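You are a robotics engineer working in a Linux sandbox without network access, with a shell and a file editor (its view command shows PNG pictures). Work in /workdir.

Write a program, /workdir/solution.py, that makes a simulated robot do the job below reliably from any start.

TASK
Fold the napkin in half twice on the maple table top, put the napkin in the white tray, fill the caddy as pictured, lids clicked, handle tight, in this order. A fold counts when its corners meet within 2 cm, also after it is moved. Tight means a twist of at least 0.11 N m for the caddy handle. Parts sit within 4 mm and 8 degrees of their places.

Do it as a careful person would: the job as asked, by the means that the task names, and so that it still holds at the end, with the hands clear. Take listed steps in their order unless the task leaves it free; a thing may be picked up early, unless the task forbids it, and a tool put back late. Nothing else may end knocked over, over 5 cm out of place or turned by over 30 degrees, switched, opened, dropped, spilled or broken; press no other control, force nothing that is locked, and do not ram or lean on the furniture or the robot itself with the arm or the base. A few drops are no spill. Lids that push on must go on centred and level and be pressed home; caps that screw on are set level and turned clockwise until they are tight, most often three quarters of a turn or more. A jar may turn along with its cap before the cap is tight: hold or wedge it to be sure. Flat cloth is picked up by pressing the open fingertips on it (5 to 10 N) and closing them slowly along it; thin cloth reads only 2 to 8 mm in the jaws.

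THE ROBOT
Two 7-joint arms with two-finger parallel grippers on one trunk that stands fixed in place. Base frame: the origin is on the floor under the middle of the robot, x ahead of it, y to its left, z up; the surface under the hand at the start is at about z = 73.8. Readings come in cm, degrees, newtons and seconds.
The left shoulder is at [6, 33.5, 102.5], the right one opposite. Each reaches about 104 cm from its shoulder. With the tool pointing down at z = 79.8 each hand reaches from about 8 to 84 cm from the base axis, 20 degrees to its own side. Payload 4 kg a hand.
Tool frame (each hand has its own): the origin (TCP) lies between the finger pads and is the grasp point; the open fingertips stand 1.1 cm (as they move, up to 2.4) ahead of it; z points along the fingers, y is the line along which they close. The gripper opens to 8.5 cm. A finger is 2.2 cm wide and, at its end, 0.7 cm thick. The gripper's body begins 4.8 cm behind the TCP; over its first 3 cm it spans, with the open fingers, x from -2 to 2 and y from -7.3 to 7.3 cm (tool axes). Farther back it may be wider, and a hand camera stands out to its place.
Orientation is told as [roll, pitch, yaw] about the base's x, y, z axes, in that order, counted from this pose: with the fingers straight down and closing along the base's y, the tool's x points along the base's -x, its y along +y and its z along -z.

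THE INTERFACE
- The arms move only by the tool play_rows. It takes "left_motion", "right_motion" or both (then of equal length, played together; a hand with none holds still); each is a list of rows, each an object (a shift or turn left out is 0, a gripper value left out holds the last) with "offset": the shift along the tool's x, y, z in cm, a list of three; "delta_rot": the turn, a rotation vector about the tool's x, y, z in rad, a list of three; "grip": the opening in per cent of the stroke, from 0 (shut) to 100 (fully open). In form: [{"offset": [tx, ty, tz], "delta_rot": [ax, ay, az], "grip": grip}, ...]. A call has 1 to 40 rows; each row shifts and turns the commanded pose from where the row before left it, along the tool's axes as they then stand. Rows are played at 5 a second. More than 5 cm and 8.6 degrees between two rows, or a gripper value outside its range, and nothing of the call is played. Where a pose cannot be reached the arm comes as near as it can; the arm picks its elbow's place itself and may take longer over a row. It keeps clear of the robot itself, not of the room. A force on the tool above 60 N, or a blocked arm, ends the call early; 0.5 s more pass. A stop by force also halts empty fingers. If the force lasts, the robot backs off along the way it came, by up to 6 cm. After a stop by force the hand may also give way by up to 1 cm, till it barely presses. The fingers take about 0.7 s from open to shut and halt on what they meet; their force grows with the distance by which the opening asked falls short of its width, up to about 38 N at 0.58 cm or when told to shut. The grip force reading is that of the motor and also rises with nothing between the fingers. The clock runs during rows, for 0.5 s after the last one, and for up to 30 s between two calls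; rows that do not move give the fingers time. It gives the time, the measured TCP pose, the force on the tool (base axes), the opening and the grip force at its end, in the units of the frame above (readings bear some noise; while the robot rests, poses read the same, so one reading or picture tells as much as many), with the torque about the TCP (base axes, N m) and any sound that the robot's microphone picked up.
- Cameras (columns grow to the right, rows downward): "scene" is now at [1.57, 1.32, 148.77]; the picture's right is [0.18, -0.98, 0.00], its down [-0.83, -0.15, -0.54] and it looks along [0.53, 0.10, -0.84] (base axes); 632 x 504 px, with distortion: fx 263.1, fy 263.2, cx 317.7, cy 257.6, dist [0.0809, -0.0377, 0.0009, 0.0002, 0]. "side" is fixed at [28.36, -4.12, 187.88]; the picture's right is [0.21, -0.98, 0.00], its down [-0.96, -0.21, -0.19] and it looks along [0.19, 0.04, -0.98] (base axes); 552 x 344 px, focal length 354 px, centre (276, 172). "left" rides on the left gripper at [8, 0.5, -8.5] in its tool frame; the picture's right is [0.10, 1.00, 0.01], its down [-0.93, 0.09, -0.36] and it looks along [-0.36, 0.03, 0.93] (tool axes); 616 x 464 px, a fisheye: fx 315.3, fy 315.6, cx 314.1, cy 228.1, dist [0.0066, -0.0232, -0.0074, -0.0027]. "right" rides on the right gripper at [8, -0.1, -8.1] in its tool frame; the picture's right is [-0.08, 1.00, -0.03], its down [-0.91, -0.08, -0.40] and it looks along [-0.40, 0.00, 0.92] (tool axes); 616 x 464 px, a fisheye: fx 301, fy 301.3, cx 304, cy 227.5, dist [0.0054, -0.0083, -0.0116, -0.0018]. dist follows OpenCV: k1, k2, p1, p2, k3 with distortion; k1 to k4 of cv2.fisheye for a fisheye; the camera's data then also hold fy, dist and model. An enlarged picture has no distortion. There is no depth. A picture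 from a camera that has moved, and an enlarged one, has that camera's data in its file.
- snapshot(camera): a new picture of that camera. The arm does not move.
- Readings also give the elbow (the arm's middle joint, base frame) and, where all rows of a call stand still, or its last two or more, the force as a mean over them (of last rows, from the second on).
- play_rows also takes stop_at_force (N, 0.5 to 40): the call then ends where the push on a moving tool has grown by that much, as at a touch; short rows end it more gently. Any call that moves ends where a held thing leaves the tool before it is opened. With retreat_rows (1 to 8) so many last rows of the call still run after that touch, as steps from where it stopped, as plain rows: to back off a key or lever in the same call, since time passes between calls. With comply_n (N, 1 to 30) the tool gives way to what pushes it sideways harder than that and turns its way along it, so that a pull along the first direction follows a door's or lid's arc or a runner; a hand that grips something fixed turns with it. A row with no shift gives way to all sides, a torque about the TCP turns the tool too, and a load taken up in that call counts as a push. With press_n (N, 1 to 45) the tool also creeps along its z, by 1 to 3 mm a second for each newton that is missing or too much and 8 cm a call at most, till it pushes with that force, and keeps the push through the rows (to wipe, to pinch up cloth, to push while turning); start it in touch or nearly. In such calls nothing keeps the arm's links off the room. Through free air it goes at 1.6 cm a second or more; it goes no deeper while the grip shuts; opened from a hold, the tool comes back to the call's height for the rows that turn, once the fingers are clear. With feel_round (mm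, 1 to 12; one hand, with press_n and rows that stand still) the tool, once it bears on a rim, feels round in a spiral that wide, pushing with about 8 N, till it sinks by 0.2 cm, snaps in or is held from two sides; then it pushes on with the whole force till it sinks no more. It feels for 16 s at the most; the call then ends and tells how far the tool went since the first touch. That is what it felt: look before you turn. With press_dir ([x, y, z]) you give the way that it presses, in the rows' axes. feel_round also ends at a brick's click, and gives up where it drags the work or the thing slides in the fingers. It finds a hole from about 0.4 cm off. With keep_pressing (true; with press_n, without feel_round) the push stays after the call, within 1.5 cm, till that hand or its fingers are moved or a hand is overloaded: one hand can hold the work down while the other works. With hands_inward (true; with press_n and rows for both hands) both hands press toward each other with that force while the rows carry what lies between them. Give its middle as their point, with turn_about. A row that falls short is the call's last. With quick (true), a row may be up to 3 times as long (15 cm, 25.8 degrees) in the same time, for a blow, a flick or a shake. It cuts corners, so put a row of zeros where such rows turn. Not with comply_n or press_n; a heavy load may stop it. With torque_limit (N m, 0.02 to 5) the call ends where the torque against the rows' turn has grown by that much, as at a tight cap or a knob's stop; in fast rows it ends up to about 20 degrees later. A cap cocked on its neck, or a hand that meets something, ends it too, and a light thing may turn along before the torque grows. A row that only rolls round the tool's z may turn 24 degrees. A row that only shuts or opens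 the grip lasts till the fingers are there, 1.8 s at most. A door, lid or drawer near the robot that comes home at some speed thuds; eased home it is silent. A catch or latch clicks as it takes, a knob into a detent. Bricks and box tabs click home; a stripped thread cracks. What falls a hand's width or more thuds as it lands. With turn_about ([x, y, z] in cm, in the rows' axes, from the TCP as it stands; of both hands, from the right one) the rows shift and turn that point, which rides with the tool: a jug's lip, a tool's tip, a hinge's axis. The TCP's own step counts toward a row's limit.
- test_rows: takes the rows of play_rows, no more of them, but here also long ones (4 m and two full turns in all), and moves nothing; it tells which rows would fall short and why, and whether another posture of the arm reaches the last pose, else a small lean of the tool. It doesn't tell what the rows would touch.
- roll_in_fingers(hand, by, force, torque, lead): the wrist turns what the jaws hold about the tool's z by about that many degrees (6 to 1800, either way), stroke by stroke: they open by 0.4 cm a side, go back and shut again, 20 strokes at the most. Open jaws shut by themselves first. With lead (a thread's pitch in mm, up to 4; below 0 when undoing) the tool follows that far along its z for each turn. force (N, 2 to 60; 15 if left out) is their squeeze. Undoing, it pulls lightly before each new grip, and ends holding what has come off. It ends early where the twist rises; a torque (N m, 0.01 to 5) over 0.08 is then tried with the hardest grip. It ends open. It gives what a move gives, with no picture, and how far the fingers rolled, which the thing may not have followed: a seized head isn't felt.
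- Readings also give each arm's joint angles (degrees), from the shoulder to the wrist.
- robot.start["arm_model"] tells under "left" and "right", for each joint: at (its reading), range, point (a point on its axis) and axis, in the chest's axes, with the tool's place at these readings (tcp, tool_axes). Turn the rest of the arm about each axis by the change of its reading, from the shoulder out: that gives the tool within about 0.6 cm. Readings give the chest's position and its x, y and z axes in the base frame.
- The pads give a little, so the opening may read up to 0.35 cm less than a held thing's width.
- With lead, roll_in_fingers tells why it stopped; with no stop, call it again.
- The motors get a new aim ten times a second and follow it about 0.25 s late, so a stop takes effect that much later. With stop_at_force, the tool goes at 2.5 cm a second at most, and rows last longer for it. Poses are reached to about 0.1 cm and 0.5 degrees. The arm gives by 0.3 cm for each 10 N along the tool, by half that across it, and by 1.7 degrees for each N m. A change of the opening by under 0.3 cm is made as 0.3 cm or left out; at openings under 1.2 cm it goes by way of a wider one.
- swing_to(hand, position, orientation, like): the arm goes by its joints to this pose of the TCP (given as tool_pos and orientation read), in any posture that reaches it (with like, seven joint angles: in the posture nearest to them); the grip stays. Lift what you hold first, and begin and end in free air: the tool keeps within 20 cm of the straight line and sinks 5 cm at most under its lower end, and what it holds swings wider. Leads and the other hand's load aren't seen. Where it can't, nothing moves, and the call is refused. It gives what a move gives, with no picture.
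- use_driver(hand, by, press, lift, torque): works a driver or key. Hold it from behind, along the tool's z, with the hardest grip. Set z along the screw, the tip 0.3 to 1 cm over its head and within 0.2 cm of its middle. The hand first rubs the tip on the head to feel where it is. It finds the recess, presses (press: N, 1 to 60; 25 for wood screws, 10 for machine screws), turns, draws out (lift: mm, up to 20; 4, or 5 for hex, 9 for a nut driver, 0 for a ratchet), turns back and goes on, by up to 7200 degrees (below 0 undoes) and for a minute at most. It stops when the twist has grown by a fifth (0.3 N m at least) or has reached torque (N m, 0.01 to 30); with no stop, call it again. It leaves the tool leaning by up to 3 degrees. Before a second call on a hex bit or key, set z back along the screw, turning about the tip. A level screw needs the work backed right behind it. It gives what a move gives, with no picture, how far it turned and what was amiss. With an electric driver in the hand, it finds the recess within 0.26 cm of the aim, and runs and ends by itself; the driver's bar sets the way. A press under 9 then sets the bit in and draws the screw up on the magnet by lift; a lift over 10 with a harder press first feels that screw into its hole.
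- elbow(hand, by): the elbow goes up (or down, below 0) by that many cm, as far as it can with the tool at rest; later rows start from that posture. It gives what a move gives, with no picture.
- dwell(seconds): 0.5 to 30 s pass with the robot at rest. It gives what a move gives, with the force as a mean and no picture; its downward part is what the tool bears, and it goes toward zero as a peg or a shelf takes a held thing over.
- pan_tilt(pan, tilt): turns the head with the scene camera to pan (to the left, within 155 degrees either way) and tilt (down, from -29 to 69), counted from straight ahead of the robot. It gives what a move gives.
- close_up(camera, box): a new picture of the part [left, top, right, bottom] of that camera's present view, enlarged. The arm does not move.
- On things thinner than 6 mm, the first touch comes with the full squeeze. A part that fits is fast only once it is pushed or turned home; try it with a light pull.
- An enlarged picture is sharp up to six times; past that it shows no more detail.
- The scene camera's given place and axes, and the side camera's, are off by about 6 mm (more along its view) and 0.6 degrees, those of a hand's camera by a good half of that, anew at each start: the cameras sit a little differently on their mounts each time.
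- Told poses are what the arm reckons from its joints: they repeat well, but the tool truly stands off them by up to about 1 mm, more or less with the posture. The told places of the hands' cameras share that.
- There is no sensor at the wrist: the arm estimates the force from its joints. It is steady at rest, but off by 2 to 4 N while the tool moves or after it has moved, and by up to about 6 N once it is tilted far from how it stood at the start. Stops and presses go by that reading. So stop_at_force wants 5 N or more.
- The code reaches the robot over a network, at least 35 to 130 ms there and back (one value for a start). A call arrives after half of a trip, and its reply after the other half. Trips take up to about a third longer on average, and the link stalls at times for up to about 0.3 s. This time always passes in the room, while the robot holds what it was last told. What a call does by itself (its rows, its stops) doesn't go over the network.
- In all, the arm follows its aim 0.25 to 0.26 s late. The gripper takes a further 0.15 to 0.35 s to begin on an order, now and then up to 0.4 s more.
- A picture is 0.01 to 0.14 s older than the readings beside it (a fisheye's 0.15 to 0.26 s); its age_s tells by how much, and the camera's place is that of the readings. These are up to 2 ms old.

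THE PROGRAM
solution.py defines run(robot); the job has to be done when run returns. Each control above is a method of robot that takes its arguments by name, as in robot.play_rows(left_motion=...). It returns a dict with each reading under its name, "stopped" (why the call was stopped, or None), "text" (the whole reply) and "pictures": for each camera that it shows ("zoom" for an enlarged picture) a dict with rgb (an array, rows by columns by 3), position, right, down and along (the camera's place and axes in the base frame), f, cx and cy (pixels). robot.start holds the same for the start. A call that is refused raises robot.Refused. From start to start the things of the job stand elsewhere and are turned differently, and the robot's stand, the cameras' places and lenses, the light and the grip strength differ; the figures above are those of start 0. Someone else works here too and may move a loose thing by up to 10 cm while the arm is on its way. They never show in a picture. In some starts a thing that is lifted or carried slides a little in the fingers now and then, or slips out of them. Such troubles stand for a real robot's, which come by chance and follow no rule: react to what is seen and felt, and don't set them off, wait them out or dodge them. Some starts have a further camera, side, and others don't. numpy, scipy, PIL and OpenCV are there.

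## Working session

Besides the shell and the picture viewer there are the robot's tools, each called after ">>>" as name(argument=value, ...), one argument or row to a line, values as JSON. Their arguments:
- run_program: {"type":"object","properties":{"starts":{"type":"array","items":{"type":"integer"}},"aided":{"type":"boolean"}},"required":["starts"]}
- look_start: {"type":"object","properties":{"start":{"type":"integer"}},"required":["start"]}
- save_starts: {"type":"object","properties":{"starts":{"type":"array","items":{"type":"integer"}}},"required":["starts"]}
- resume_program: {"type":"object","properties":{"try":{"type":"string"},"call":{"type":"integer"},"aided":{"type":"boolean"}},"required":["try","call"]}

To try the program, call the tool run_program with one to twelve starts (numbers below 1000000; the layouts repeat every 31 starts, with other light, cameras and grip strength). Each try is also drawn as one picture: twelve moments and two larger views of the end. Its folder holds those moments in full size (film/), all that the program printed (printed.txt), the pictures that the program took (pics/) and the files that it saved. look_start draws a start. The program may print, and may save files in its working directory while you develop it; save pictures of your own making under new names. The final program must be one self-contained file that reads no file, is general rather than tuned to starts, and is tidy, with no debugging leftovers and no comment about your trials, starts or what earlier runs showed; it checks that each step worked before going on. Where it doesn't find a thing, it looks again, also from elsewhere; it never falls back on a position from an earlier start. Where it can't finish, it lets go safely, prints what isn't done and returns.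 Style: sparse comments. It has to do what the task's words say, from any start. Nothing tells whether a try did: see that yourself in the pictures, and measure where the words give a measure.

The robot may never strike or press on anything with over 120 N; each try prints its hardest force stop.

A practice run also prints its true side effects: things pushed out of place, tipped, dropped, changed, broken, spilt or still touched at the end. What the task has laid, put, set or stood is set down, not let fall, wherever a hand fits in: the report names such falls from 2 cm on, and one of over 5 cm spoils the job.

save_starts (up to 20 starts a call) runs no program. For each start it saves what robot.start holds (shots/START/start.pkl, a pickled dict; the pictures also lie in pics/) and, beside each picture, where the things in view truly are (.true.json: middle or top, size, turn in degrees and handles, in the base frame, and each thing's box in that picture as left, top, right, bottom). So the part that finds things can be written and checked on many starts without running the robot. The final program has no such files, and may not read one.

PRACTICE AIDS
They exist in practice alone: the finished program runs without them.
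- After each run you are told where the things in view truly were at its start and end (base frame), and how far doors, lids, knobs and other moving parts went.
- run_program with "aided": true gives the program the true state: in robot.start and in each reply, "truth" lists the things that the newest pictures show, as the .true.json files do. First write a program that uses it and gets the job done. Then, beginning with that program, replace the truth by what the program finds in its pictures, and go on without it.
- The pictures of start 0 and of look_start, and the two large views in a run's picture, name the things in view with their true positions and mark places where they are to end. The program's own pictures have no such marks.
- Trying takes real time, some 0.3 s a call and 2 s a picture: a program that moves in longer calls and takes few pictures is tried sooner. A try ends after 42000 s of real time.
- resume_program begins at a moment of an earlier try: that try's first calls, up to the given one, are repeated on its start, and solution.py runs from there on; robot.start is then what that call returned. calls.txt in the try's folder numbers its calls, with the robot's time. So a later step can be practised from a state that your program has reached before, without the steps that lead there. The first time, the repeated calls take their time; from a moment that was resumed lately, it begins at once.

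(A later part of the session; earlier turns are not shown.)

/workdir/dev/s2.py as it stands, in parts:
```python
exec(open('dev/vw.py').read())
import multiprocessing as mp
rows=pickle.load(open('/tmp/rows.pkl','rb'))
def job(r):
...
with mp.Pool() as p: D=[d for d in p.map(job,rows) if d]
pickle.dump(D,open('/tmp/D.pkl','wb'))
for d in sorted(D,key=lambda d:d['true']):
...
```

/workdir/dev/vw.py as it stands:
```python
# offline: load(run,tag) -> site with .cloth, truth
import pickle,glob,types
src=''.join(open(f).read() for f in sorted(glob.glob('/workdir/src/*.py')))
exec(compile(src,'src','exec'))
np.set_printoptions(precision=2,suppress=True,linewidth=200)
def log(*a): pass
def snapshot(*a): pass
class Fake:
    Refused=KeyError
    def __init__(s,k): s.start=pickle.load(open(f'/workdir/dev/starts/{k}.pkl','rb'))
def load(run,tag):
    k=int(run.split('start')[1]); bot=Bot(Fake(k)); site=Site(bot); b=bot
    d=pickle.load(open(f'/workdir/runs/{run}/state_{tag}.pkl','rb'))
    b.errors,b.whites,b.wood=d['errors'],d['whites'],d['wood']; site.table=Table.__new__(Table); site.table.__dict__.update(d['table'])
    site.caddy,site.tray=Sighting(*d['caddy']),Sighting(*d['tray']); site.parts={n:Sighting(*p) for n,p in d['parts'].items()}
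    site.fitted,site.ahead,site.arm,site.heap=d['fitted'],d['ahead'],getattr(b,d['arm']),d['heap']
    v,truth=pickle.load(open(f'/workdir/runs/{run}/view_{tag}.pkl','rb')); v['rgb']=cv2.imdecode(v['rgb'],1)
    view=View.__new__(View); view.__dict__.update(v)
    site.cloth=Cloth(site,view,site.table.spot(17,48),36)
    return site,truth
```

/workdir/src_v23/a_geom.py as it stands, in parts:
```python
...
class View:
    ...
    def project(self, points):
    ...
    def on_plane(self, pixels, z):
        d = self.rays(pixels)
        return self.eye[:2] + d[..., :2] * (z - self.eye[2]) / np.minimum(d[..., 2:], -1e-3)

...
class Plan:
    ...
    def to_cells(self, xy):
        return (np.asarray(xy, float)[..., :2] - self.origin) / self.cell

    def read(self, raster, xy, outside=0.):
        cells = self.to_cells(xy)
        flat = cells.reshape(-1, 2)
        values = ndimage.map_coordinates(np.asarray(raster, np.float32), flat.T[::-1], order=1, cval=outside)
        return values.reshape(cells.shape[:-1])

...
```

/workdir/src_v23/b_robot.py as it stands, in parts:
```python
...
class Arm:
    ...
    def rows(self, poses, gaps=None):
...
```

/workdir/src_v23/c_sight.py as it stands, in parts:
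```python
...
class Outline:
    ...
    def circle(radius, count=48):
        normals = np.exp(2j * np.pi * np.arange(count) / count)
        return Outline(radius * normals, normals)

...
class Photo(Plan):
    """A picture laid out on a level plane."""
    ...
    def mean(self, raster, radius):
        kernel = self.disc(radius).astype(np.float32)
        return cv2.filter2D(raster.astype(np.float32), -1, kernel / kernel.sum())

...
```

```bash
cd /workdir && sed -i "s/C=\[np.array(t\['napkin'\]\['own_corners'\]).*/C=[np.array(t['own_corners']) for s,t in S]/" dev/s2.py && time OMP_NUM_THREADS=1 python3 dev/s2.py
```

```text
154 207 0.4  -  seen 0.3 | 0.0 0.4 0.90| 0.1 0.5 269 0.83 | L  0.4,-0.5  0.4,-0.2 U  0.3,-0.4  0.2,-0.5 z0.3
156 221 0.5  -  seen 0.3 | -0.7 0.4 0.74| -0.2 0.5 273 0.55 | L  0.2,-0.1 -0.1,-0.1 U  0.4,-0.3  0.4, 0.1 z0.2
156 236 0.5 0.8 seen 0.1 | -0.0 0.4 0.86| 0.5 0.5 273 0.80 | L  0.3,-0.0  0.1, 0.0 U  0.0,-0.1  0.4, 0.3 z0.3
156 234 0.6 0.4 seen 0.1 | -0.5 0.6 0.82| 0.4 0.9 276 0.84 | L  0.2,-0.2  0.2, 0.1 U -0.1, 0.1 -0.3,-0.1 z0.3
154 204 0.7  -  seen 1.1 | 0.0 0.5 0.84| 0.8 0.8 274 0.81 | L  0.6,-0.2  0.6,-0.2 U  0.4, 0.1  0.8,-0.1 z0.6
156 245 0.7 6.6 seen 1.2 | 0.1 0.5 0.89| 0.7 0.5 279 0.87 | L  1.1, 0.2  0.8,-0.2 U  0.5, 0.1  1.1,-0.3 z0.4
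139 0   0.8  -  seen 0.8 | -0.2 0.6 0.84| 0.9 1.1 285 0.88 | L  0.9, 0.1  1.0,-0.2 U  0.6, 0.4  1.3, 0.3 z0.3
139 6   0.8 0.6 seen 0.8 | 0.2 0.5 0.90| 0.5 0.5 273 0.86 | L  0.3,-0.1 -0.1, 0.1 U  0.3,-0.3  0.7,-0.1 z0.3
141 30  0.8  -  seen 0.1 | -0.0 0.6 0.84| 0.7 0.8 280 0.89 | L  0.4, 0.5  0.1,-0.2 U -0.1, 0.1  0.3, 0.3 z0.7
151 155 0.8 0.9 seen 0.7 | 0.1 0.5 0.89| 0.7 0.9 279 0.89 | L  0.3, 0.0 -0.1,-0.1 U  0.0,-0.7  0.3,-0.5 z0.3
154 212 0.8 1.0 seen 0.8 | 0.1 0.4 0.82| 0.2 0.5 271 0.88 | L  0.4, 0.1  0.8, 0.1 U  0.9,-0.0  0.1,-0.1 z0.3
154 214 0.8  -  seen 0.6 | -0.1 0.4 0.84| 0.1 0.6 266 0.59 | L  0.7, 0.4  0.8,-0.1 U  0.7,-0.0  0.8, 0.7 z0.4
154 205 0.9 1.9 seen 0.9 | 0.3 0.4 0.82| 0.8 0.7 278 0.82 | L  0.3,-0.1  0.4,-0.0 U  0.9,-0.1  0.2,-0.3 z0.5
154 207 0.9 1.1 seen 0.7 | -0.2 0.4 0.88| 0.6 0.8 276 0.89 | L  0.5,-0.4  0.3,-0.3 U  0.1,-0.9  0.6,-0.9 z0.7
156 230 0.9 1.0 seen 0.2 | -0.1 0.5 0.90| 0.1 1.1 274 0.85 | L  0.0, 0.0 -0.2,-0.4 U  0.2, 0.2  0.1,-0.4 z0.6
156 245 0.9  -  seen 0.9 | -0.1 0.4 0.83| -0.5 0.4 270 0.57 | L  0.7, 0.1  0.7,-0.1 U  0.7,-0.4  0.9,-0.1 z0.9
157 216 0.9 0.7 seen 0.6 | 0.0 0.4 0.90| 0.5 0.5 275 0.85 | L -0.4,-0.1 -0.4,-0.5 U  0.3,-0.7 -0.1,-0.7 z0.4
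157 247 0.9 0.9 seen 1.0 | -0.4 0.3 0.86| 0.6 0.4 270 0.81 | L  0.1,-0.5  0.1,-0.0 U  0.4,-0.7  0.9,-0.5 z0.4
139 25  1.0  -  seen 0.3 | -0.3 0.5 0.82| 0.9 1.1 284 0.86 | L  0.5, 0.4  0.4, 0.1 U -0.1,-0.0  0.8, 0.4 z0.7
148 134 1.0 1.0 seen 0.2 | -0.1 0.6 0.82| 0.6 1.3 283 0.80 | L  0.2, 0.2  0.5, 0.4 U  0.5, 0.5 -0.5, 0.3 z0.3
154 213 1.0 1.1 seen 0.9 | -0.1 0.4 0.90| 0.3 0.5 269 0.82 | L  0.5,-0.1  0.7, 0.0 U  0.4,-0.2  1.0,-0.4 z1.0
154 214 1.0 2.1 seen 0.3 | 0.1 0.5 0.87| -0.1 0.5 271 0.74 | L  0.3,-0.1  0.1, 0.2 U  0.1,-0.6 -0.5,-0.5 z0.5
156 218 1.0 1.1 seen 1.0 | -0.3 0.6 0.85| 0.7 1.1 281 0.86 | L  0.5,-0.2  0.6,-0.1 U  1.0, 0.1  0.1,-0.5 z0.1
156 245 1.0 1.7 seen 0.9 | -0.2 0.5 0.86| 0.3 0.7 277 0.87 | L  1.0,-0.2  0.6,-0.0 U  0.6,-0.2  0.2,-0.2 z0.5
139 13  1.1 1.1 seen 0.8 | -0.1 0.3 0.90| 0.4 0.7 278 0.84 | L  0.1,-0.1  0.3, 0.1 U  0.5, 0.8  0.8, 0.2 z0.5
141 26  1.1 1.1 seen 0.8 | -0.1 0.5 0.90| 0.5 0.7 277 0.87 | L  0.9,-0.1  0.8, 0.3 U  0.8,-0.4  0.5,-0.7 z0.6
144 27  1.1  -  seen 0.2 | -0.4 0.4 0.78| 0.4 0.5 270 0.86 | L -0.0,-0.3 -0.2,-0.1 U -0.1,-0.2 -0.7, 0.6 z0.4
148 131 1.1  -  seen 0.2 | -0.9 0.5 0.78| 0.6 0.9 280 0.88 | L -0.2, 0.1  0.1,-0.3 U -1.0,-0.7 -0.1,-0.2 z0.2
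148 135 1.1 1.5 seen 1.1 | 0.2 0.3 0.89| 0.5 1.0 278 0.81 | L  0.1,-0.0  0.5, 0.1 U  0.3,-0.9  0.6,-1.0 z0.2
148 138 1.1 1.0 seen 0.0 | 0.1 0.5 0.85| 0.4 1.1 283 0.82 | L  0.2, 0.1  0.3, 0.6 U  0.0, 0.4 -0.6,-0.0 z0.5
156 239 1.1 1.8 seen 0.0 | -0.3 0.4 0.87| 0.6 0.8 274 0.86 | L -0.1,-0.0 -0.1,-0.4 U -0.1,-0.5 -0.8,-0.8 z0.5
137 28  1.2  -  seen 0.7 | 0.4 0.8 0.87| 0.5 0.7 275 0.84 | L -0.0, 0.0 -0.3,-0.1 U  0.6,-0.6  0.1,-0.7 z0.9
139 15  1.2  -  seen 1.6 | 0.1 0.5 0.85| 0.7 1.4 287 0.87 | L  0.6,-0.3  0.7, 0.5 U  0.8, 0.6  0.4, 0.8 z0.5
148 126 1.2 1.5 seen 1.3 | -0.2 0.3 0.88| 0.7 0.8 277 0.84 | L  0.1, 0.0  0.2,-0.2 U  0.6,-0.5 -0.3,-1.2 z0.1
154 206 1.2  -  seen 1.3 | -0.2 0.4 0.89| 0.2 0.5 257 0.57 | L  0.2,-0.2  0.4,-0.2 U  1.1,-1.0  0.7,-0.3 z1.0
154 209 1.2 1.0 seen 0.3 | 0.1 0.4 0.90| 0.1 0.7 269 0.71 | L  0.6, 0.3  0.5,-0.2 U -0.3, 0.1 -0.4,-0.2 z0.6
139 17  1.3 1.3 seen 1.7 | 0.4 0.4 0.89| 0.5 0.8 274 0.77 | L  0.6, 0.3  0.2,-0.1 U  1.3, 0.5  0.8, 0.5 z0.2
141 8   1.3 0.9 seen 0.5 | -0.5 0.6 0.85| 0.4 0.9 275 0.88 | L  0.6,-0.0  0.7,-0.2 U  0.0, 0.3  0.5, 0.3 z1.0
148 128 1.3 1.7 seen 0.4 | 0.0 0.3 0.91| 0.5 0.6 272 0.83 | L -0.1,-0.5  0.3,-0.3 U  0.4,-0.5 -0.5,-0.9 z0.8
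156 243 1.3 1.6 seen 1.5 | 0.0 0.4 0.86| 0.4 0.5 272 0.72 | L  0.5,-0.0  0.7, 0.0 U  0.3,-0.3  1.6,-0.4 z0.4
139 1   1.4 1.3 seen 2.2 | -0.2 0.5 0.88| 0.5 0.9 280 0.75 | L  0.0,-0.1 -0.1, 0.3 U  0.3, 0.6  0.9, 0.9 z0.2
148 129 1.4 1.4 seen 0.0 | -0.3 0.3 0.87| 0.4 1.1 280 0.86 | L  0.4, 0.2  0.5, 1.5 U  0.3, 1.0 -0.6, 0.6 z0.6
148 136 1.4 1.3 seen 0.0 | -0.3 0.5 0.84| 0.1 0.9 275 0.86 | L  0.3, 0.2  0.3, 0.6 U -0.3, 0.3 -0.9, 0.0 z0.7
151 164 1.4 1.1 seen 0.2 | 0.0 0.6 0.89| 0.4 1.4 284 0.86 | L  0.2,-0.1 -0.3, 0.6 U -0.7, 0.4  0.0, 0.5 z0.9
154 211 1.4 1.5 seen 1.3 | -0.4 0.3 0.88| 0.5 0.7 275 0.76 | L  0.4,-0.2  0.6,-0.3 U  1.2,-0.7  0.4,-1.1 z1.1
157 239 1.4 1.9 seen 0.7 | -0.1 0.7 0.76| 0.4 1.3 281 0.76 | L  0.1,-0.8 -0.7,-0.5 U  0.2,-0.4 -1.1,-0.6 z0.6
138 12  1.5  -  seen 0.4 | -0.1 0.5 0.86| 0.3 1.3 277 0.86 | L  0.7, 0.2  0.6, 0.7 U  0.2,-0.3 -0.1,-0.6 z0.3
141 18  1.5 1.7 seen 1.5 | 0.1 0.5 0.89| 0.4 0.6 280 0.72 | L -0.1,-0.3  0.3,-0.1 U  0.9,-0.7  0.6,-1.5 z0.2
141 25  1.5 1.7 seen 0.8 | 0.2 0.4 0.89| 0.1 0.6 266 0.78 | L  1.0, 0.1  0.9, 0.3 U -0.1,-0.3  0.9, 0.1 z1.0
142 27  1.5  -  seen 0.2 | -0.3 0.4 0.78| 0.5 0.8 275 0.85 | L -0.1,-0.1 -0.2, 0.0 U  0.1, 0.6 -0.5, 1.3 z0.4
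148 125 1.5 1.3 seen 0.2 | 0.2 0.6 0.88| 0.5 1.4 283 0.86 | L  0.3, 0.1 -0.1, 0.8 U  0.1, 0.7 -0.8, 0.3 z1.0
151 172 1.5 1.6 seen 1.3 | 0.2 0.4 0.90| 0.7 0.7 278 0.85 | L  0.1,-0.1 -0.3,-0.3 U  1.2,-0.7  1.0,-0.7 z0.7
154 189 1.5  -  seen 0.8 | 0.0 0.5 0.91| 0.4 0.5 272 0.86 | L  0.5, 0.1  0.7,-0.0 U  0.4, 0.3  1.1, 0.2 z1.4
141 19  1.6 1.7 seen 0.3 | -0.2 0.6 0.80| 0.4 1.4 284 0.85 | L  0.6, 0.1  0.3,-0.2 U -0.1,-0.4  0.6, 0.8 z1.0
143 28  1.6  -  seen 0.1 | 0.4 0.8 0.87| 0.7 0.8 276 0.85 | L  0.2, 0.1  0.1,-0.1 U  0.2, 0.4 -0.9, 0.1 z1.1
148 138 1.6  -  seen 1.0 | 0.1 0.5 0.82| 0.7 1.0 279 0.69 | L  0.2, 0.0  0.4, 0.5 U -0.2,-0.8  1.2,-0.5 z0.7
147 28  1.7  -  seen 0.5 | 0.4 0.8 0.87| 0.7 0.5 275 0.87 | L  0.2, 0.2  0.2, 0.0 U  0.6,-0.1 -0.6,-0.1 z1.3
151 170 1.7 1.9 seen 1.5 | -0.0 0.4 0.88| 0.6 1.0 281 0.68 | L -0.1, 0.1  0.1,-0.1 U  1.3,-0.9  0.4,-0.9 z0.5
154 209 1.7  -  seen 2.3 | 0.5 0.5 0.90| 0.8 1.3 284 0.70 | L -0.1,-1.0  1.0, 0.2 U -0.4,-0.4 -0.1,-0.4 z0.4
156 229 1.7 1.9 seen 1.8 | -0.4 0.5 0.83| 0.8 0.7 282 0.80 | L  0.0,-0.1  0.1, 0.4 U  1.7, 0.6  0.9,-0.0 z1.4
132 28  1.8  -  seen 2.0 | 1.0 0.7 0.87| 1.1 0.8 285 0.68 | L  0.2,-0.1  0.1,-0.3 U  1.7,-1.1  0.5,-0.9 z1.0
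146 27  1.8  -  seen 0.3 | -0.4 0.4 0.78| 0.6 0.8 275 0.85 | L  0.3,-0.1  0.1,-0.1 U  1.3, 1.2  0.5, 1.1 z0.4
151 163 1.8 1.9 seen 1.3 | -0.0 0.4 0.86| 0.7 1.1 278 0.90 | L  0.3, 0.0 -0.3, 0.1 U  0.8, 0.9 -0.7, 0.2 z0.8
156 221 1.8 1.4 seen 1.2 | -0.6 0.3 0.75| 0.4 0.6 274 0.77 | L  0.6, 0.2  0.7, 0.0 U  1.2,-0.5  1.1,-0.1 z1.7
156 225 1.8 1.2 seen 0.2 | -0.3 0.5 0.86| 0.4 0.9 275 0.86 | L  0.5,-0.3  0.2, 0.8 U  0.2,-0.3  0.1,-0.2 z1.5
138 6   1.9  -  seen 1.9 | -0.3 0.3 0.90| 0.7 0.7 287 0.76 | L -0.0,-0.3 -0.3,-0.3 U  1.0,-1.7  0.7,-1.3 z0.1
139 3   1.9 1.9 seen 2.5 | 0.2 0.4 0.91| 0.3 0.8 269 0.69 | L  0.3, 0.1  0.2, 0.2 U  0.9, 1.2  1.2, 1.2 z1.5
141 15  1.9 3.4 seen 1.8 | 0.0 0.4 0.86| 0.5 1.0 282 0.80 | L  0.1,-0.3 -0.4,-0.3 U  0.6,-1.9 -0.5,-1.7 z0.2
151 161 1.9 2.0 seen 2.3 | 0.1 0.7 0.85| 0.8 1.4 285 0.88 | L  0.4, 0.1  0.9, 1.8 U  0.1, 0.4 -0.5, 0.7 z1.1
151 170 1.9  -  seen 1.7 | 0.1 0.5 0.85| 0.7 1.3 288 0.51 | L  0.2,-0.0  0.1, 0.7 U  1.7,-0.4  0.4, 0.9 z0.4
156 247 1.9 2.0 seen 2.1 | -0.3 0.3 0.85| 0.8 1.0 276 0.61 | L  0.2,-0.1  0.0, 1.0 U -1.1, 0.6  0.8, 1.0 z0.8
145 28  2.0  -  seen 0.1 | 0.4 0.8 0.87| 0.4 0.7 274 0.83 | L  0.2, 0.1  0.1,-0.1 U -0.2,-0.2 -1.5,-0.5 z1.0
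154 210 2.0  -  seen 0.2 | -0.2 0.4 0.84| 0.5 0.3 268 0.55 | L  0.3,-0.2  0.5,-0.0 U -0.8, 0.2 -0.4,-0.3 z1.6
141 0   2.1 1.8 seen 0.5 | 0.7 0.4 0.84| 0.5 1.0 273 0.41 | L  0.4,-0.5 -0.5,-0.4 U  0.4, 0.3  0.4, 1.0 z1.3
156 219 2.1 2.3 seen 0.7 | -0.5 0.6 0.78| 0.6 1.2 283 0.77 | L  0.4,-0.4  0.5, 0.7 U  0.2,-0.8 -0.5,-1.1 z0.7
141 23  2.2 2.1 seen 2.3 | 0.4 0.6 0.77| 0.4 1.1 282 0.82 | L  1.3, 0.5  0.2,-1.0 U  0.5,-1.3  0.7,-1.4 z1.0
151 171 2.3  -  seen 2.1 | -0.4 0.5 0.83| 1.2 0.8 286 0.42 | L  0.1, 0.1 -0.1, 0.1 U  0.6, 0.4  1.8,-1.1 z0.3
151 185 2.3 2.4 seen 2.8 | 0.3 0.5 0.88| 0.8 1.3 284 0.87 | L -0.0,-0.5  0.7, 0.1 U -0.7,-1.6 -0.5,-1.1 z0.1
157 247 2.3 1.2 seen 2.0 | 0.9 0.5 0.86| 0.4 0.6 272 0.79 | L  0.7, 0.2 -0.1,-0.7 U -0.2,-0.3  0.6, 1.2 z1.0
133 28  2.4  -  seen 2.4 | 0.4 0.8 0.87| 1.3 0.7 285 0.83 | L  0.2, 0.1  0.0,-0.2 U  2.5,-0.1  1.4,-0.4 z0.9
135 27  2.4  -  seen 2.3 | -0.3 0.4 0.78| 1.2 0.5 281 0.81 | L  0.1,-0.2 -0.1,-0.1 U  2.2,-0.8  1.9,-0.0 z0.2
154 206 2.4  -  seen 2.1 | -0.7 0.5 0.74| 1.6 1.1 289 0.68 | L  0.4,-0.0 -0.0, 0.5 U  2.2,-0.3  0.7, 0.0 z0.8
131 21  2.5  -  seen 1.8 | 0.9 1.0 0.90| 0.5 0.9 276 0.83 | L  0.6, 0.1  0.4,-0.0 U  1.7, 0.6  2.1, 1.8 z0.5
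151 170 2.5  -  seen 2.1 | -0.1 0.4 0.87| 0.6 1.2 288 0.79 | L -0.7,-0.1  0.1,-0.0 U  1.0,-1.9 -0.7,-0.8 z1.1
136 27  2.6  -  seen 2.3 | -0.4 0.4 0.78| 1.2 0.5 276 0.55 | L  0.1,-0.2 -0.1,-0.1 U  2.2,-0.9  1.6, 1.7 z0.2
151 168 2.6 2.4 seen 1.3 | -0.1 0.2 0.80| 0.3 0.8 274 0.81 | L  0.1, 0.1  0.4,-0.0 U -0.5,-1.2 -1.7,-1.7 z0.3
156 239 2.6  -  seen 2.4 | -0.6 0.3 0.81| 0.3 1.4 282 0.31 | L -0.3,-0.2 -0.4,-0.5 U -1.0,-2.7 -1.2,-0.9 z0.4
134 28  2.8  -  seen 2.7 | 0.4 0.8 0.87| 1.5 0.7 290 0.86 | L  0.2, 0.1 -0.0,-0.1 U  2.8,-0.0  1.9,-0.4 z0.7
156 247 3.1 3.2 seen 0.1 | -0.5 0.4 0.81| 0.7 0.8 275 0.76 | L  0.2,-0.0  0.2,-0.2 U -0.4,-0.6 -2.5,-1.0 z1.2
real	0m12.938s
user	0m20.937s
sys	0m1.899s
```

```bash
cd /workdir && cat > dev/s3.py <<'EOF'
exec(open('dev/vw.py').read())
D=pickle.load(open('/tmp/D.pkl','rb')); rows=pickle.load(open('/tmp/rows.pkl','rb'))
ims=[]
for d in sorted(D,key=lambda d:-(d['final'] or 0)):
    seen=pdist([*d['lower'],*d['outer']]).max()
    if not d['final'] or d['final']<1.75 or seen>1.6: continue
    im=d['im'][:,:,::-1].copy(); o=d['lower'].mean(0)
    for p,m in zip((d['C'][2][:,:2]-o)@d['frame'].T,d['moved']): cv2.circle(im,(int((p[0]+18)/0.08),int((19-p[1])/0.08)),2,(0,0,255) if m else (0,200,0),-1)
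    cv2.putText(im,'%s %.1f>%.1f'%(d['run'][:3]+'_'+d['run'][9:],d['true'],d['final']),(3,14),0,0.5,(0,0,0),1)
    r=[r for r in rows if r[0]==d['run'] and r[2][1][0]==d['tag']][0]
    s,t=load(d['run'],r[2][-1][0]); C=np.array(t['own_corners']); v=s.cloth.view
    ph=Photo(v,0.6*C.mean(0)+0.4*np.array(t['middle']),8.22,s.table.z+0.7,0.06); im2=ph.rgb[:,:,::-1].copy()
    for p,m in zip(v.on_plane(v.project(C),s.table.z+0.7),d['moved']): cv2.circle(im2,tuple(ph.to_cells(p).astype(int).tolist()),2,(0,0,255) if m else (0,200,0),-1)
    ims.append(np.vstack([im,im2.transpose(1,0,2)[::-1,::-1]]))
while len(ims)%5: ims.append(ims[0]*0)
cv2.imwrite('/tmp/s.png',np.vstack([np.hstack(ims[i:i+5]) for i in range(0,len(ims),5)]))
EOF
python3 dev/s3.py
```

```text
Traceback (most recent call last):
  File "/workdir/dev/s3.py", line 12, in <module>
    ph=Photo(v,0.6*C.mean(0)+0.4*np.array(t['middle']),8.22,s.table.z+0.7,0.06); im2=ph.rgb[:,:,::-1].copy()
                                          ~^^^^^^^^^^
KeyError: 'middle'
```

View /tmp/s.png

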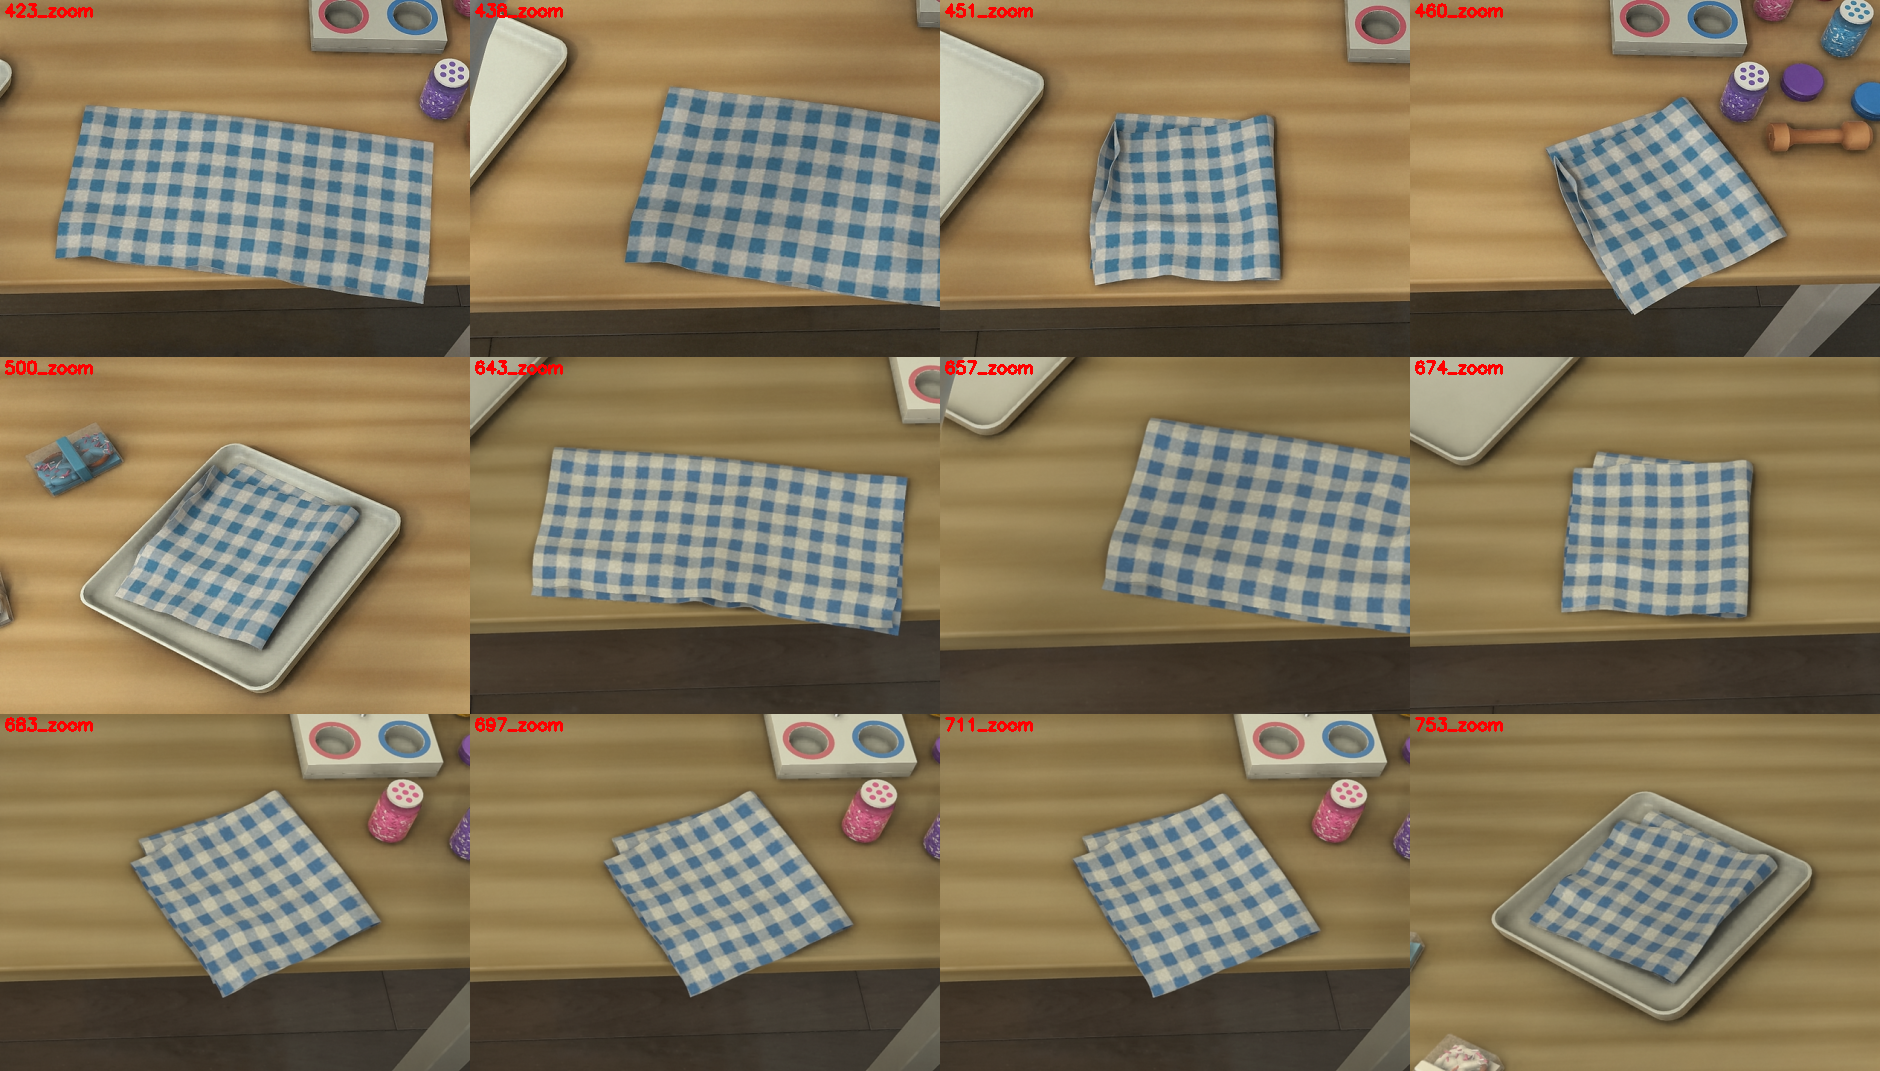

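```bash
cd /workdir && cmp solution.py dev/solution_v23.py && sed -i "s/0.6\*C.mean(0)+0.4\*np.array(t\['middle'\])/0.6*C.mean(0)[:2]+0.4*s.tray.xy/" dev/s3.py && sed -i "s#/tmp/s.png#/tmp/s3.png#" dev/s3.py && python3 dev/s3.py && echo done
```

```text
done
```

View /tmp/s3.png

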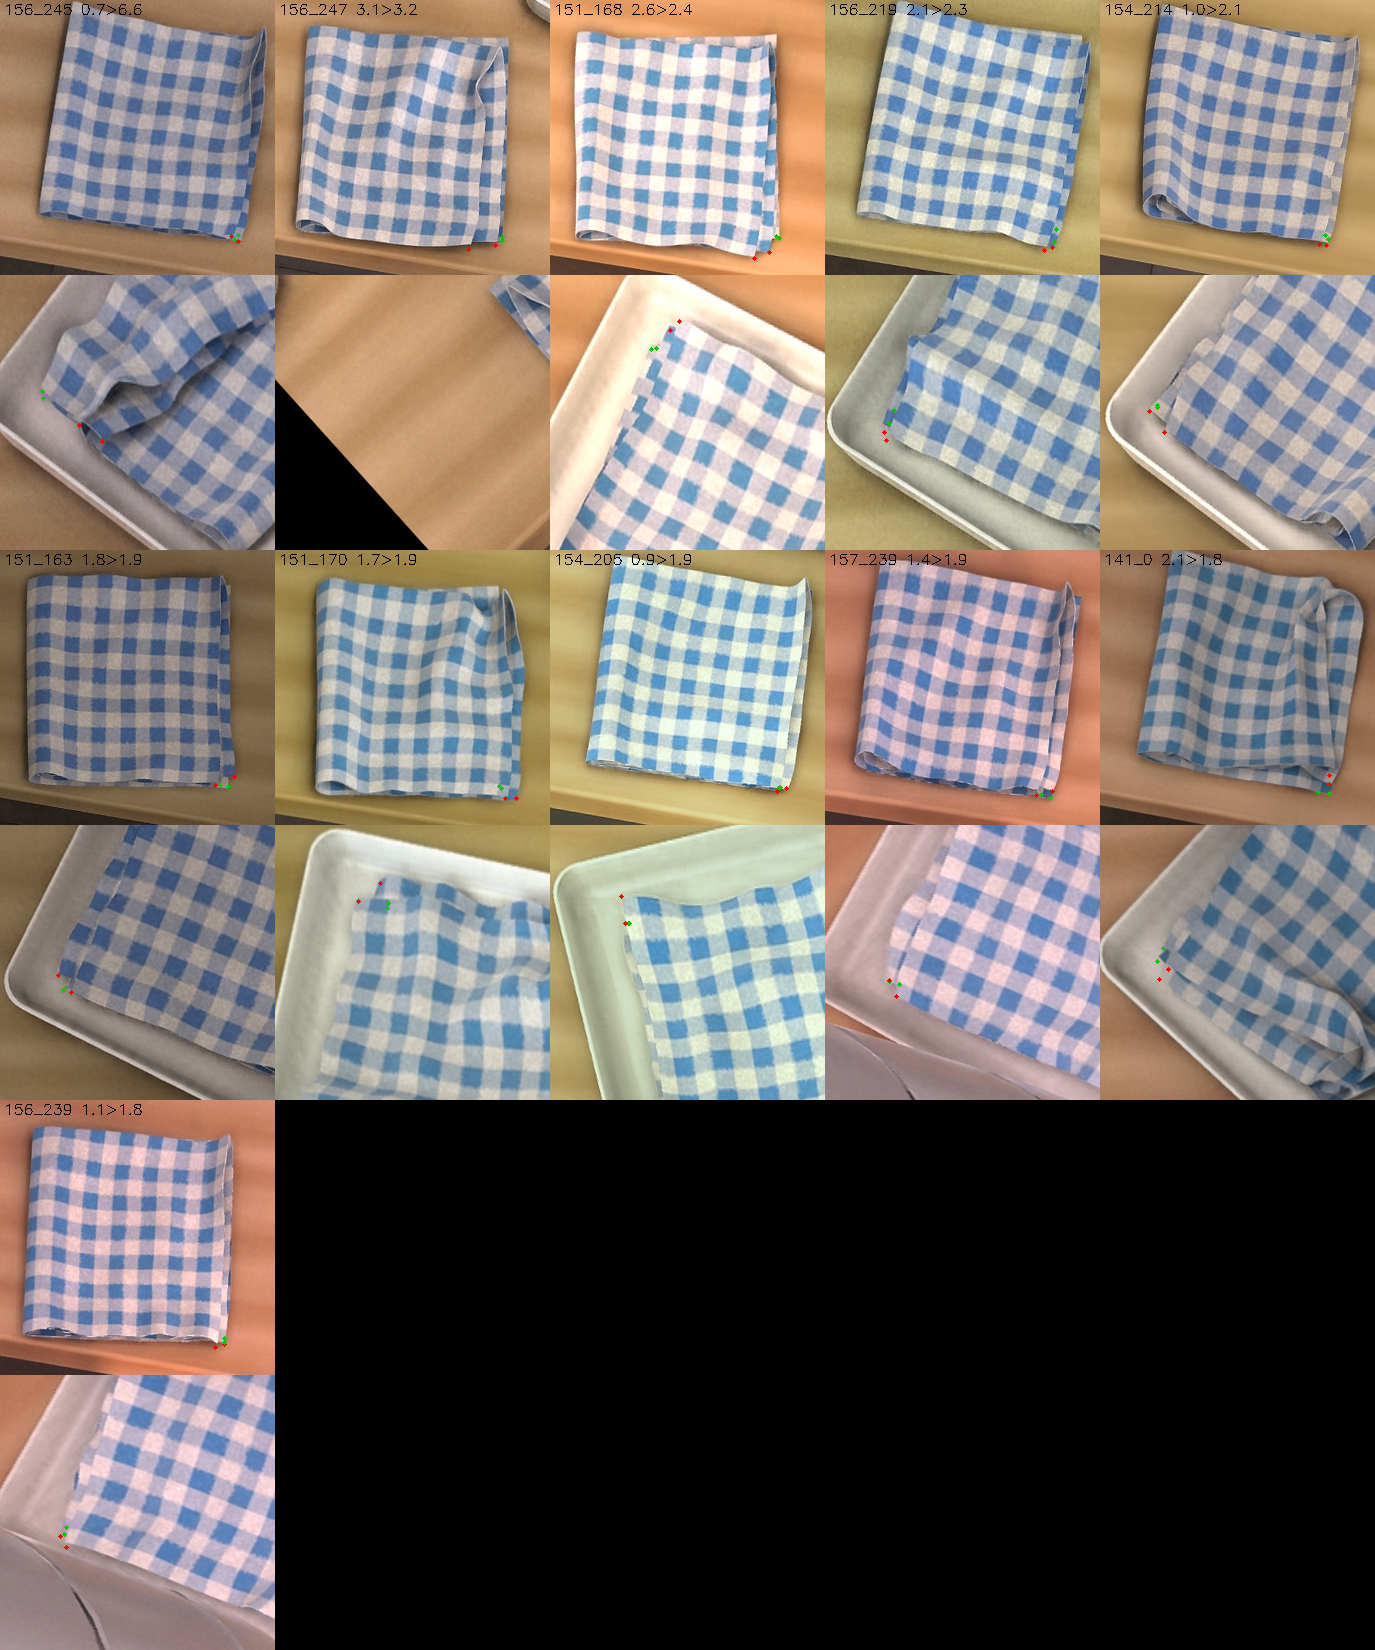

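```bash
cd /workdir && ls && wc -l src/* && cat dev/final.sh && cat dev/ed.py && grep -n "SHAKER_HEIGHT" src/*.py && grep -n "corner_spread" src/*.py
```

```text
__pycache__
dev
pics
runs
shots
solution.py
src
src_v10
src_v11
src_v12
src_v13
src_v14
src_v15
src_v16
src_v17
src_v18
src_v19
src_v20
src_v21
src_v22
src_v23
src_v6
src_v7
src_v8
src_v9
start0
   185 src/a_geom.py
   218 src/b_robot.py
   163 src/c_sight.py
   260 src/d_find.py
   378 src/e_site.py
   315 src/f_parts.py
   209 src/g_caddy.py
   145 src/h_cloth.py
  1082 src/i_napkin.py
    29 src/j_main.py
  2984 total
#!/bin/bash
cd /workdir; cat src/*.py | grep -v '# DEV$' > solution.py; python3 -m py_compile solution.py; wc solution.py
def sub(path,a,b,n=1):
    path='/workdir/src/'+[f for f in __import__('os').listdir('/workdir/src') if f.startswith(path)][0] if len(path)==1 else path
    s=open(path).read(); assert s.count(a)>=1,(path,a); open(path,'w').write(s.replace(a,b) if n==0 else s.replace(a,b,n))
def swap(path,first,after,new):
    """replace from `first` up to (not including) `after`"""
    path='/workdir/src/'+[f for f in __import__('os').listdir('/workdir/src') if f.startswith(path)][0] if len(path)==1 else path
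    s=open(path).read(); i=s.index(first); j=s.index(after,i) if after else len(s); open(path,'w').write(s[:i]+new+s[j:])
src/d_find.py:4:SHAKER_RADIUS, SHAKER_HEIGHT = 1.8, 6.
src/e_site.py:13:KINDS = {'shaker': Kind(SHAKER_RADIUS, SHAKER_HEIGHT, 0, SHAKER_HEIGHT, None),
src/e_site.py:16:         'lying shaker': Kind(SHAKER_RADIUS, 2 * SHAKER_RADIUS, SHAKER_HEIGHT, SHAKER_RADIUS, 'shaker'),
src/e_site.py:128:            lowest = max(lowest, *(self.level(SHAKER_HEIGHT + 0.7) + (balls[:, 3] - balls[:, :3] @ axes[2]).max()
src/f_parts.py:95:            if cost > 40 and not seen.foot and KINDS[name[0]].height < SHAKER_HEIGHT:
src/g_caddy.py:152:            return at(site.well(colour), site.level(WELL_FLOOR + SHAKER_HEIGHT))
src/g_caddy.py:159:        site.fitted[name] = WELL_FLOOR + SHAKER_HEIGHT
src/i_napkin.py:626:        self.folds, self.foldings, self.place, self.corners_toward, self.corner_spread = 0, 0, None, 0., 0.
src/i_napkin.py:933:        is_neat = packet.flatness > 0.76 - 0.05 * (self.folds + leeway) and self.corner_spread < 2 + 0.1 * leeway
src/i_napkin.py:952:        self.folds, self.foldings, self.corner_spread = 1, self.foldings + 1, 0.
src/i_napkin.py:982:                self.corner_spread = pdist([*covered, *turner.outer_corners(covered.mean(0))]).max()
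src/i_napkin.py:983:            log('seen spread %.1f' % self.corner_spread)  # DEV
```

>>> save_starts(
  starts=[0],
)

```text
shots/0: start.pkl, pics/000_scene.true.json, pics/000_right.true.json, pics/000_left.true.json, pics/000_side.true.json
```

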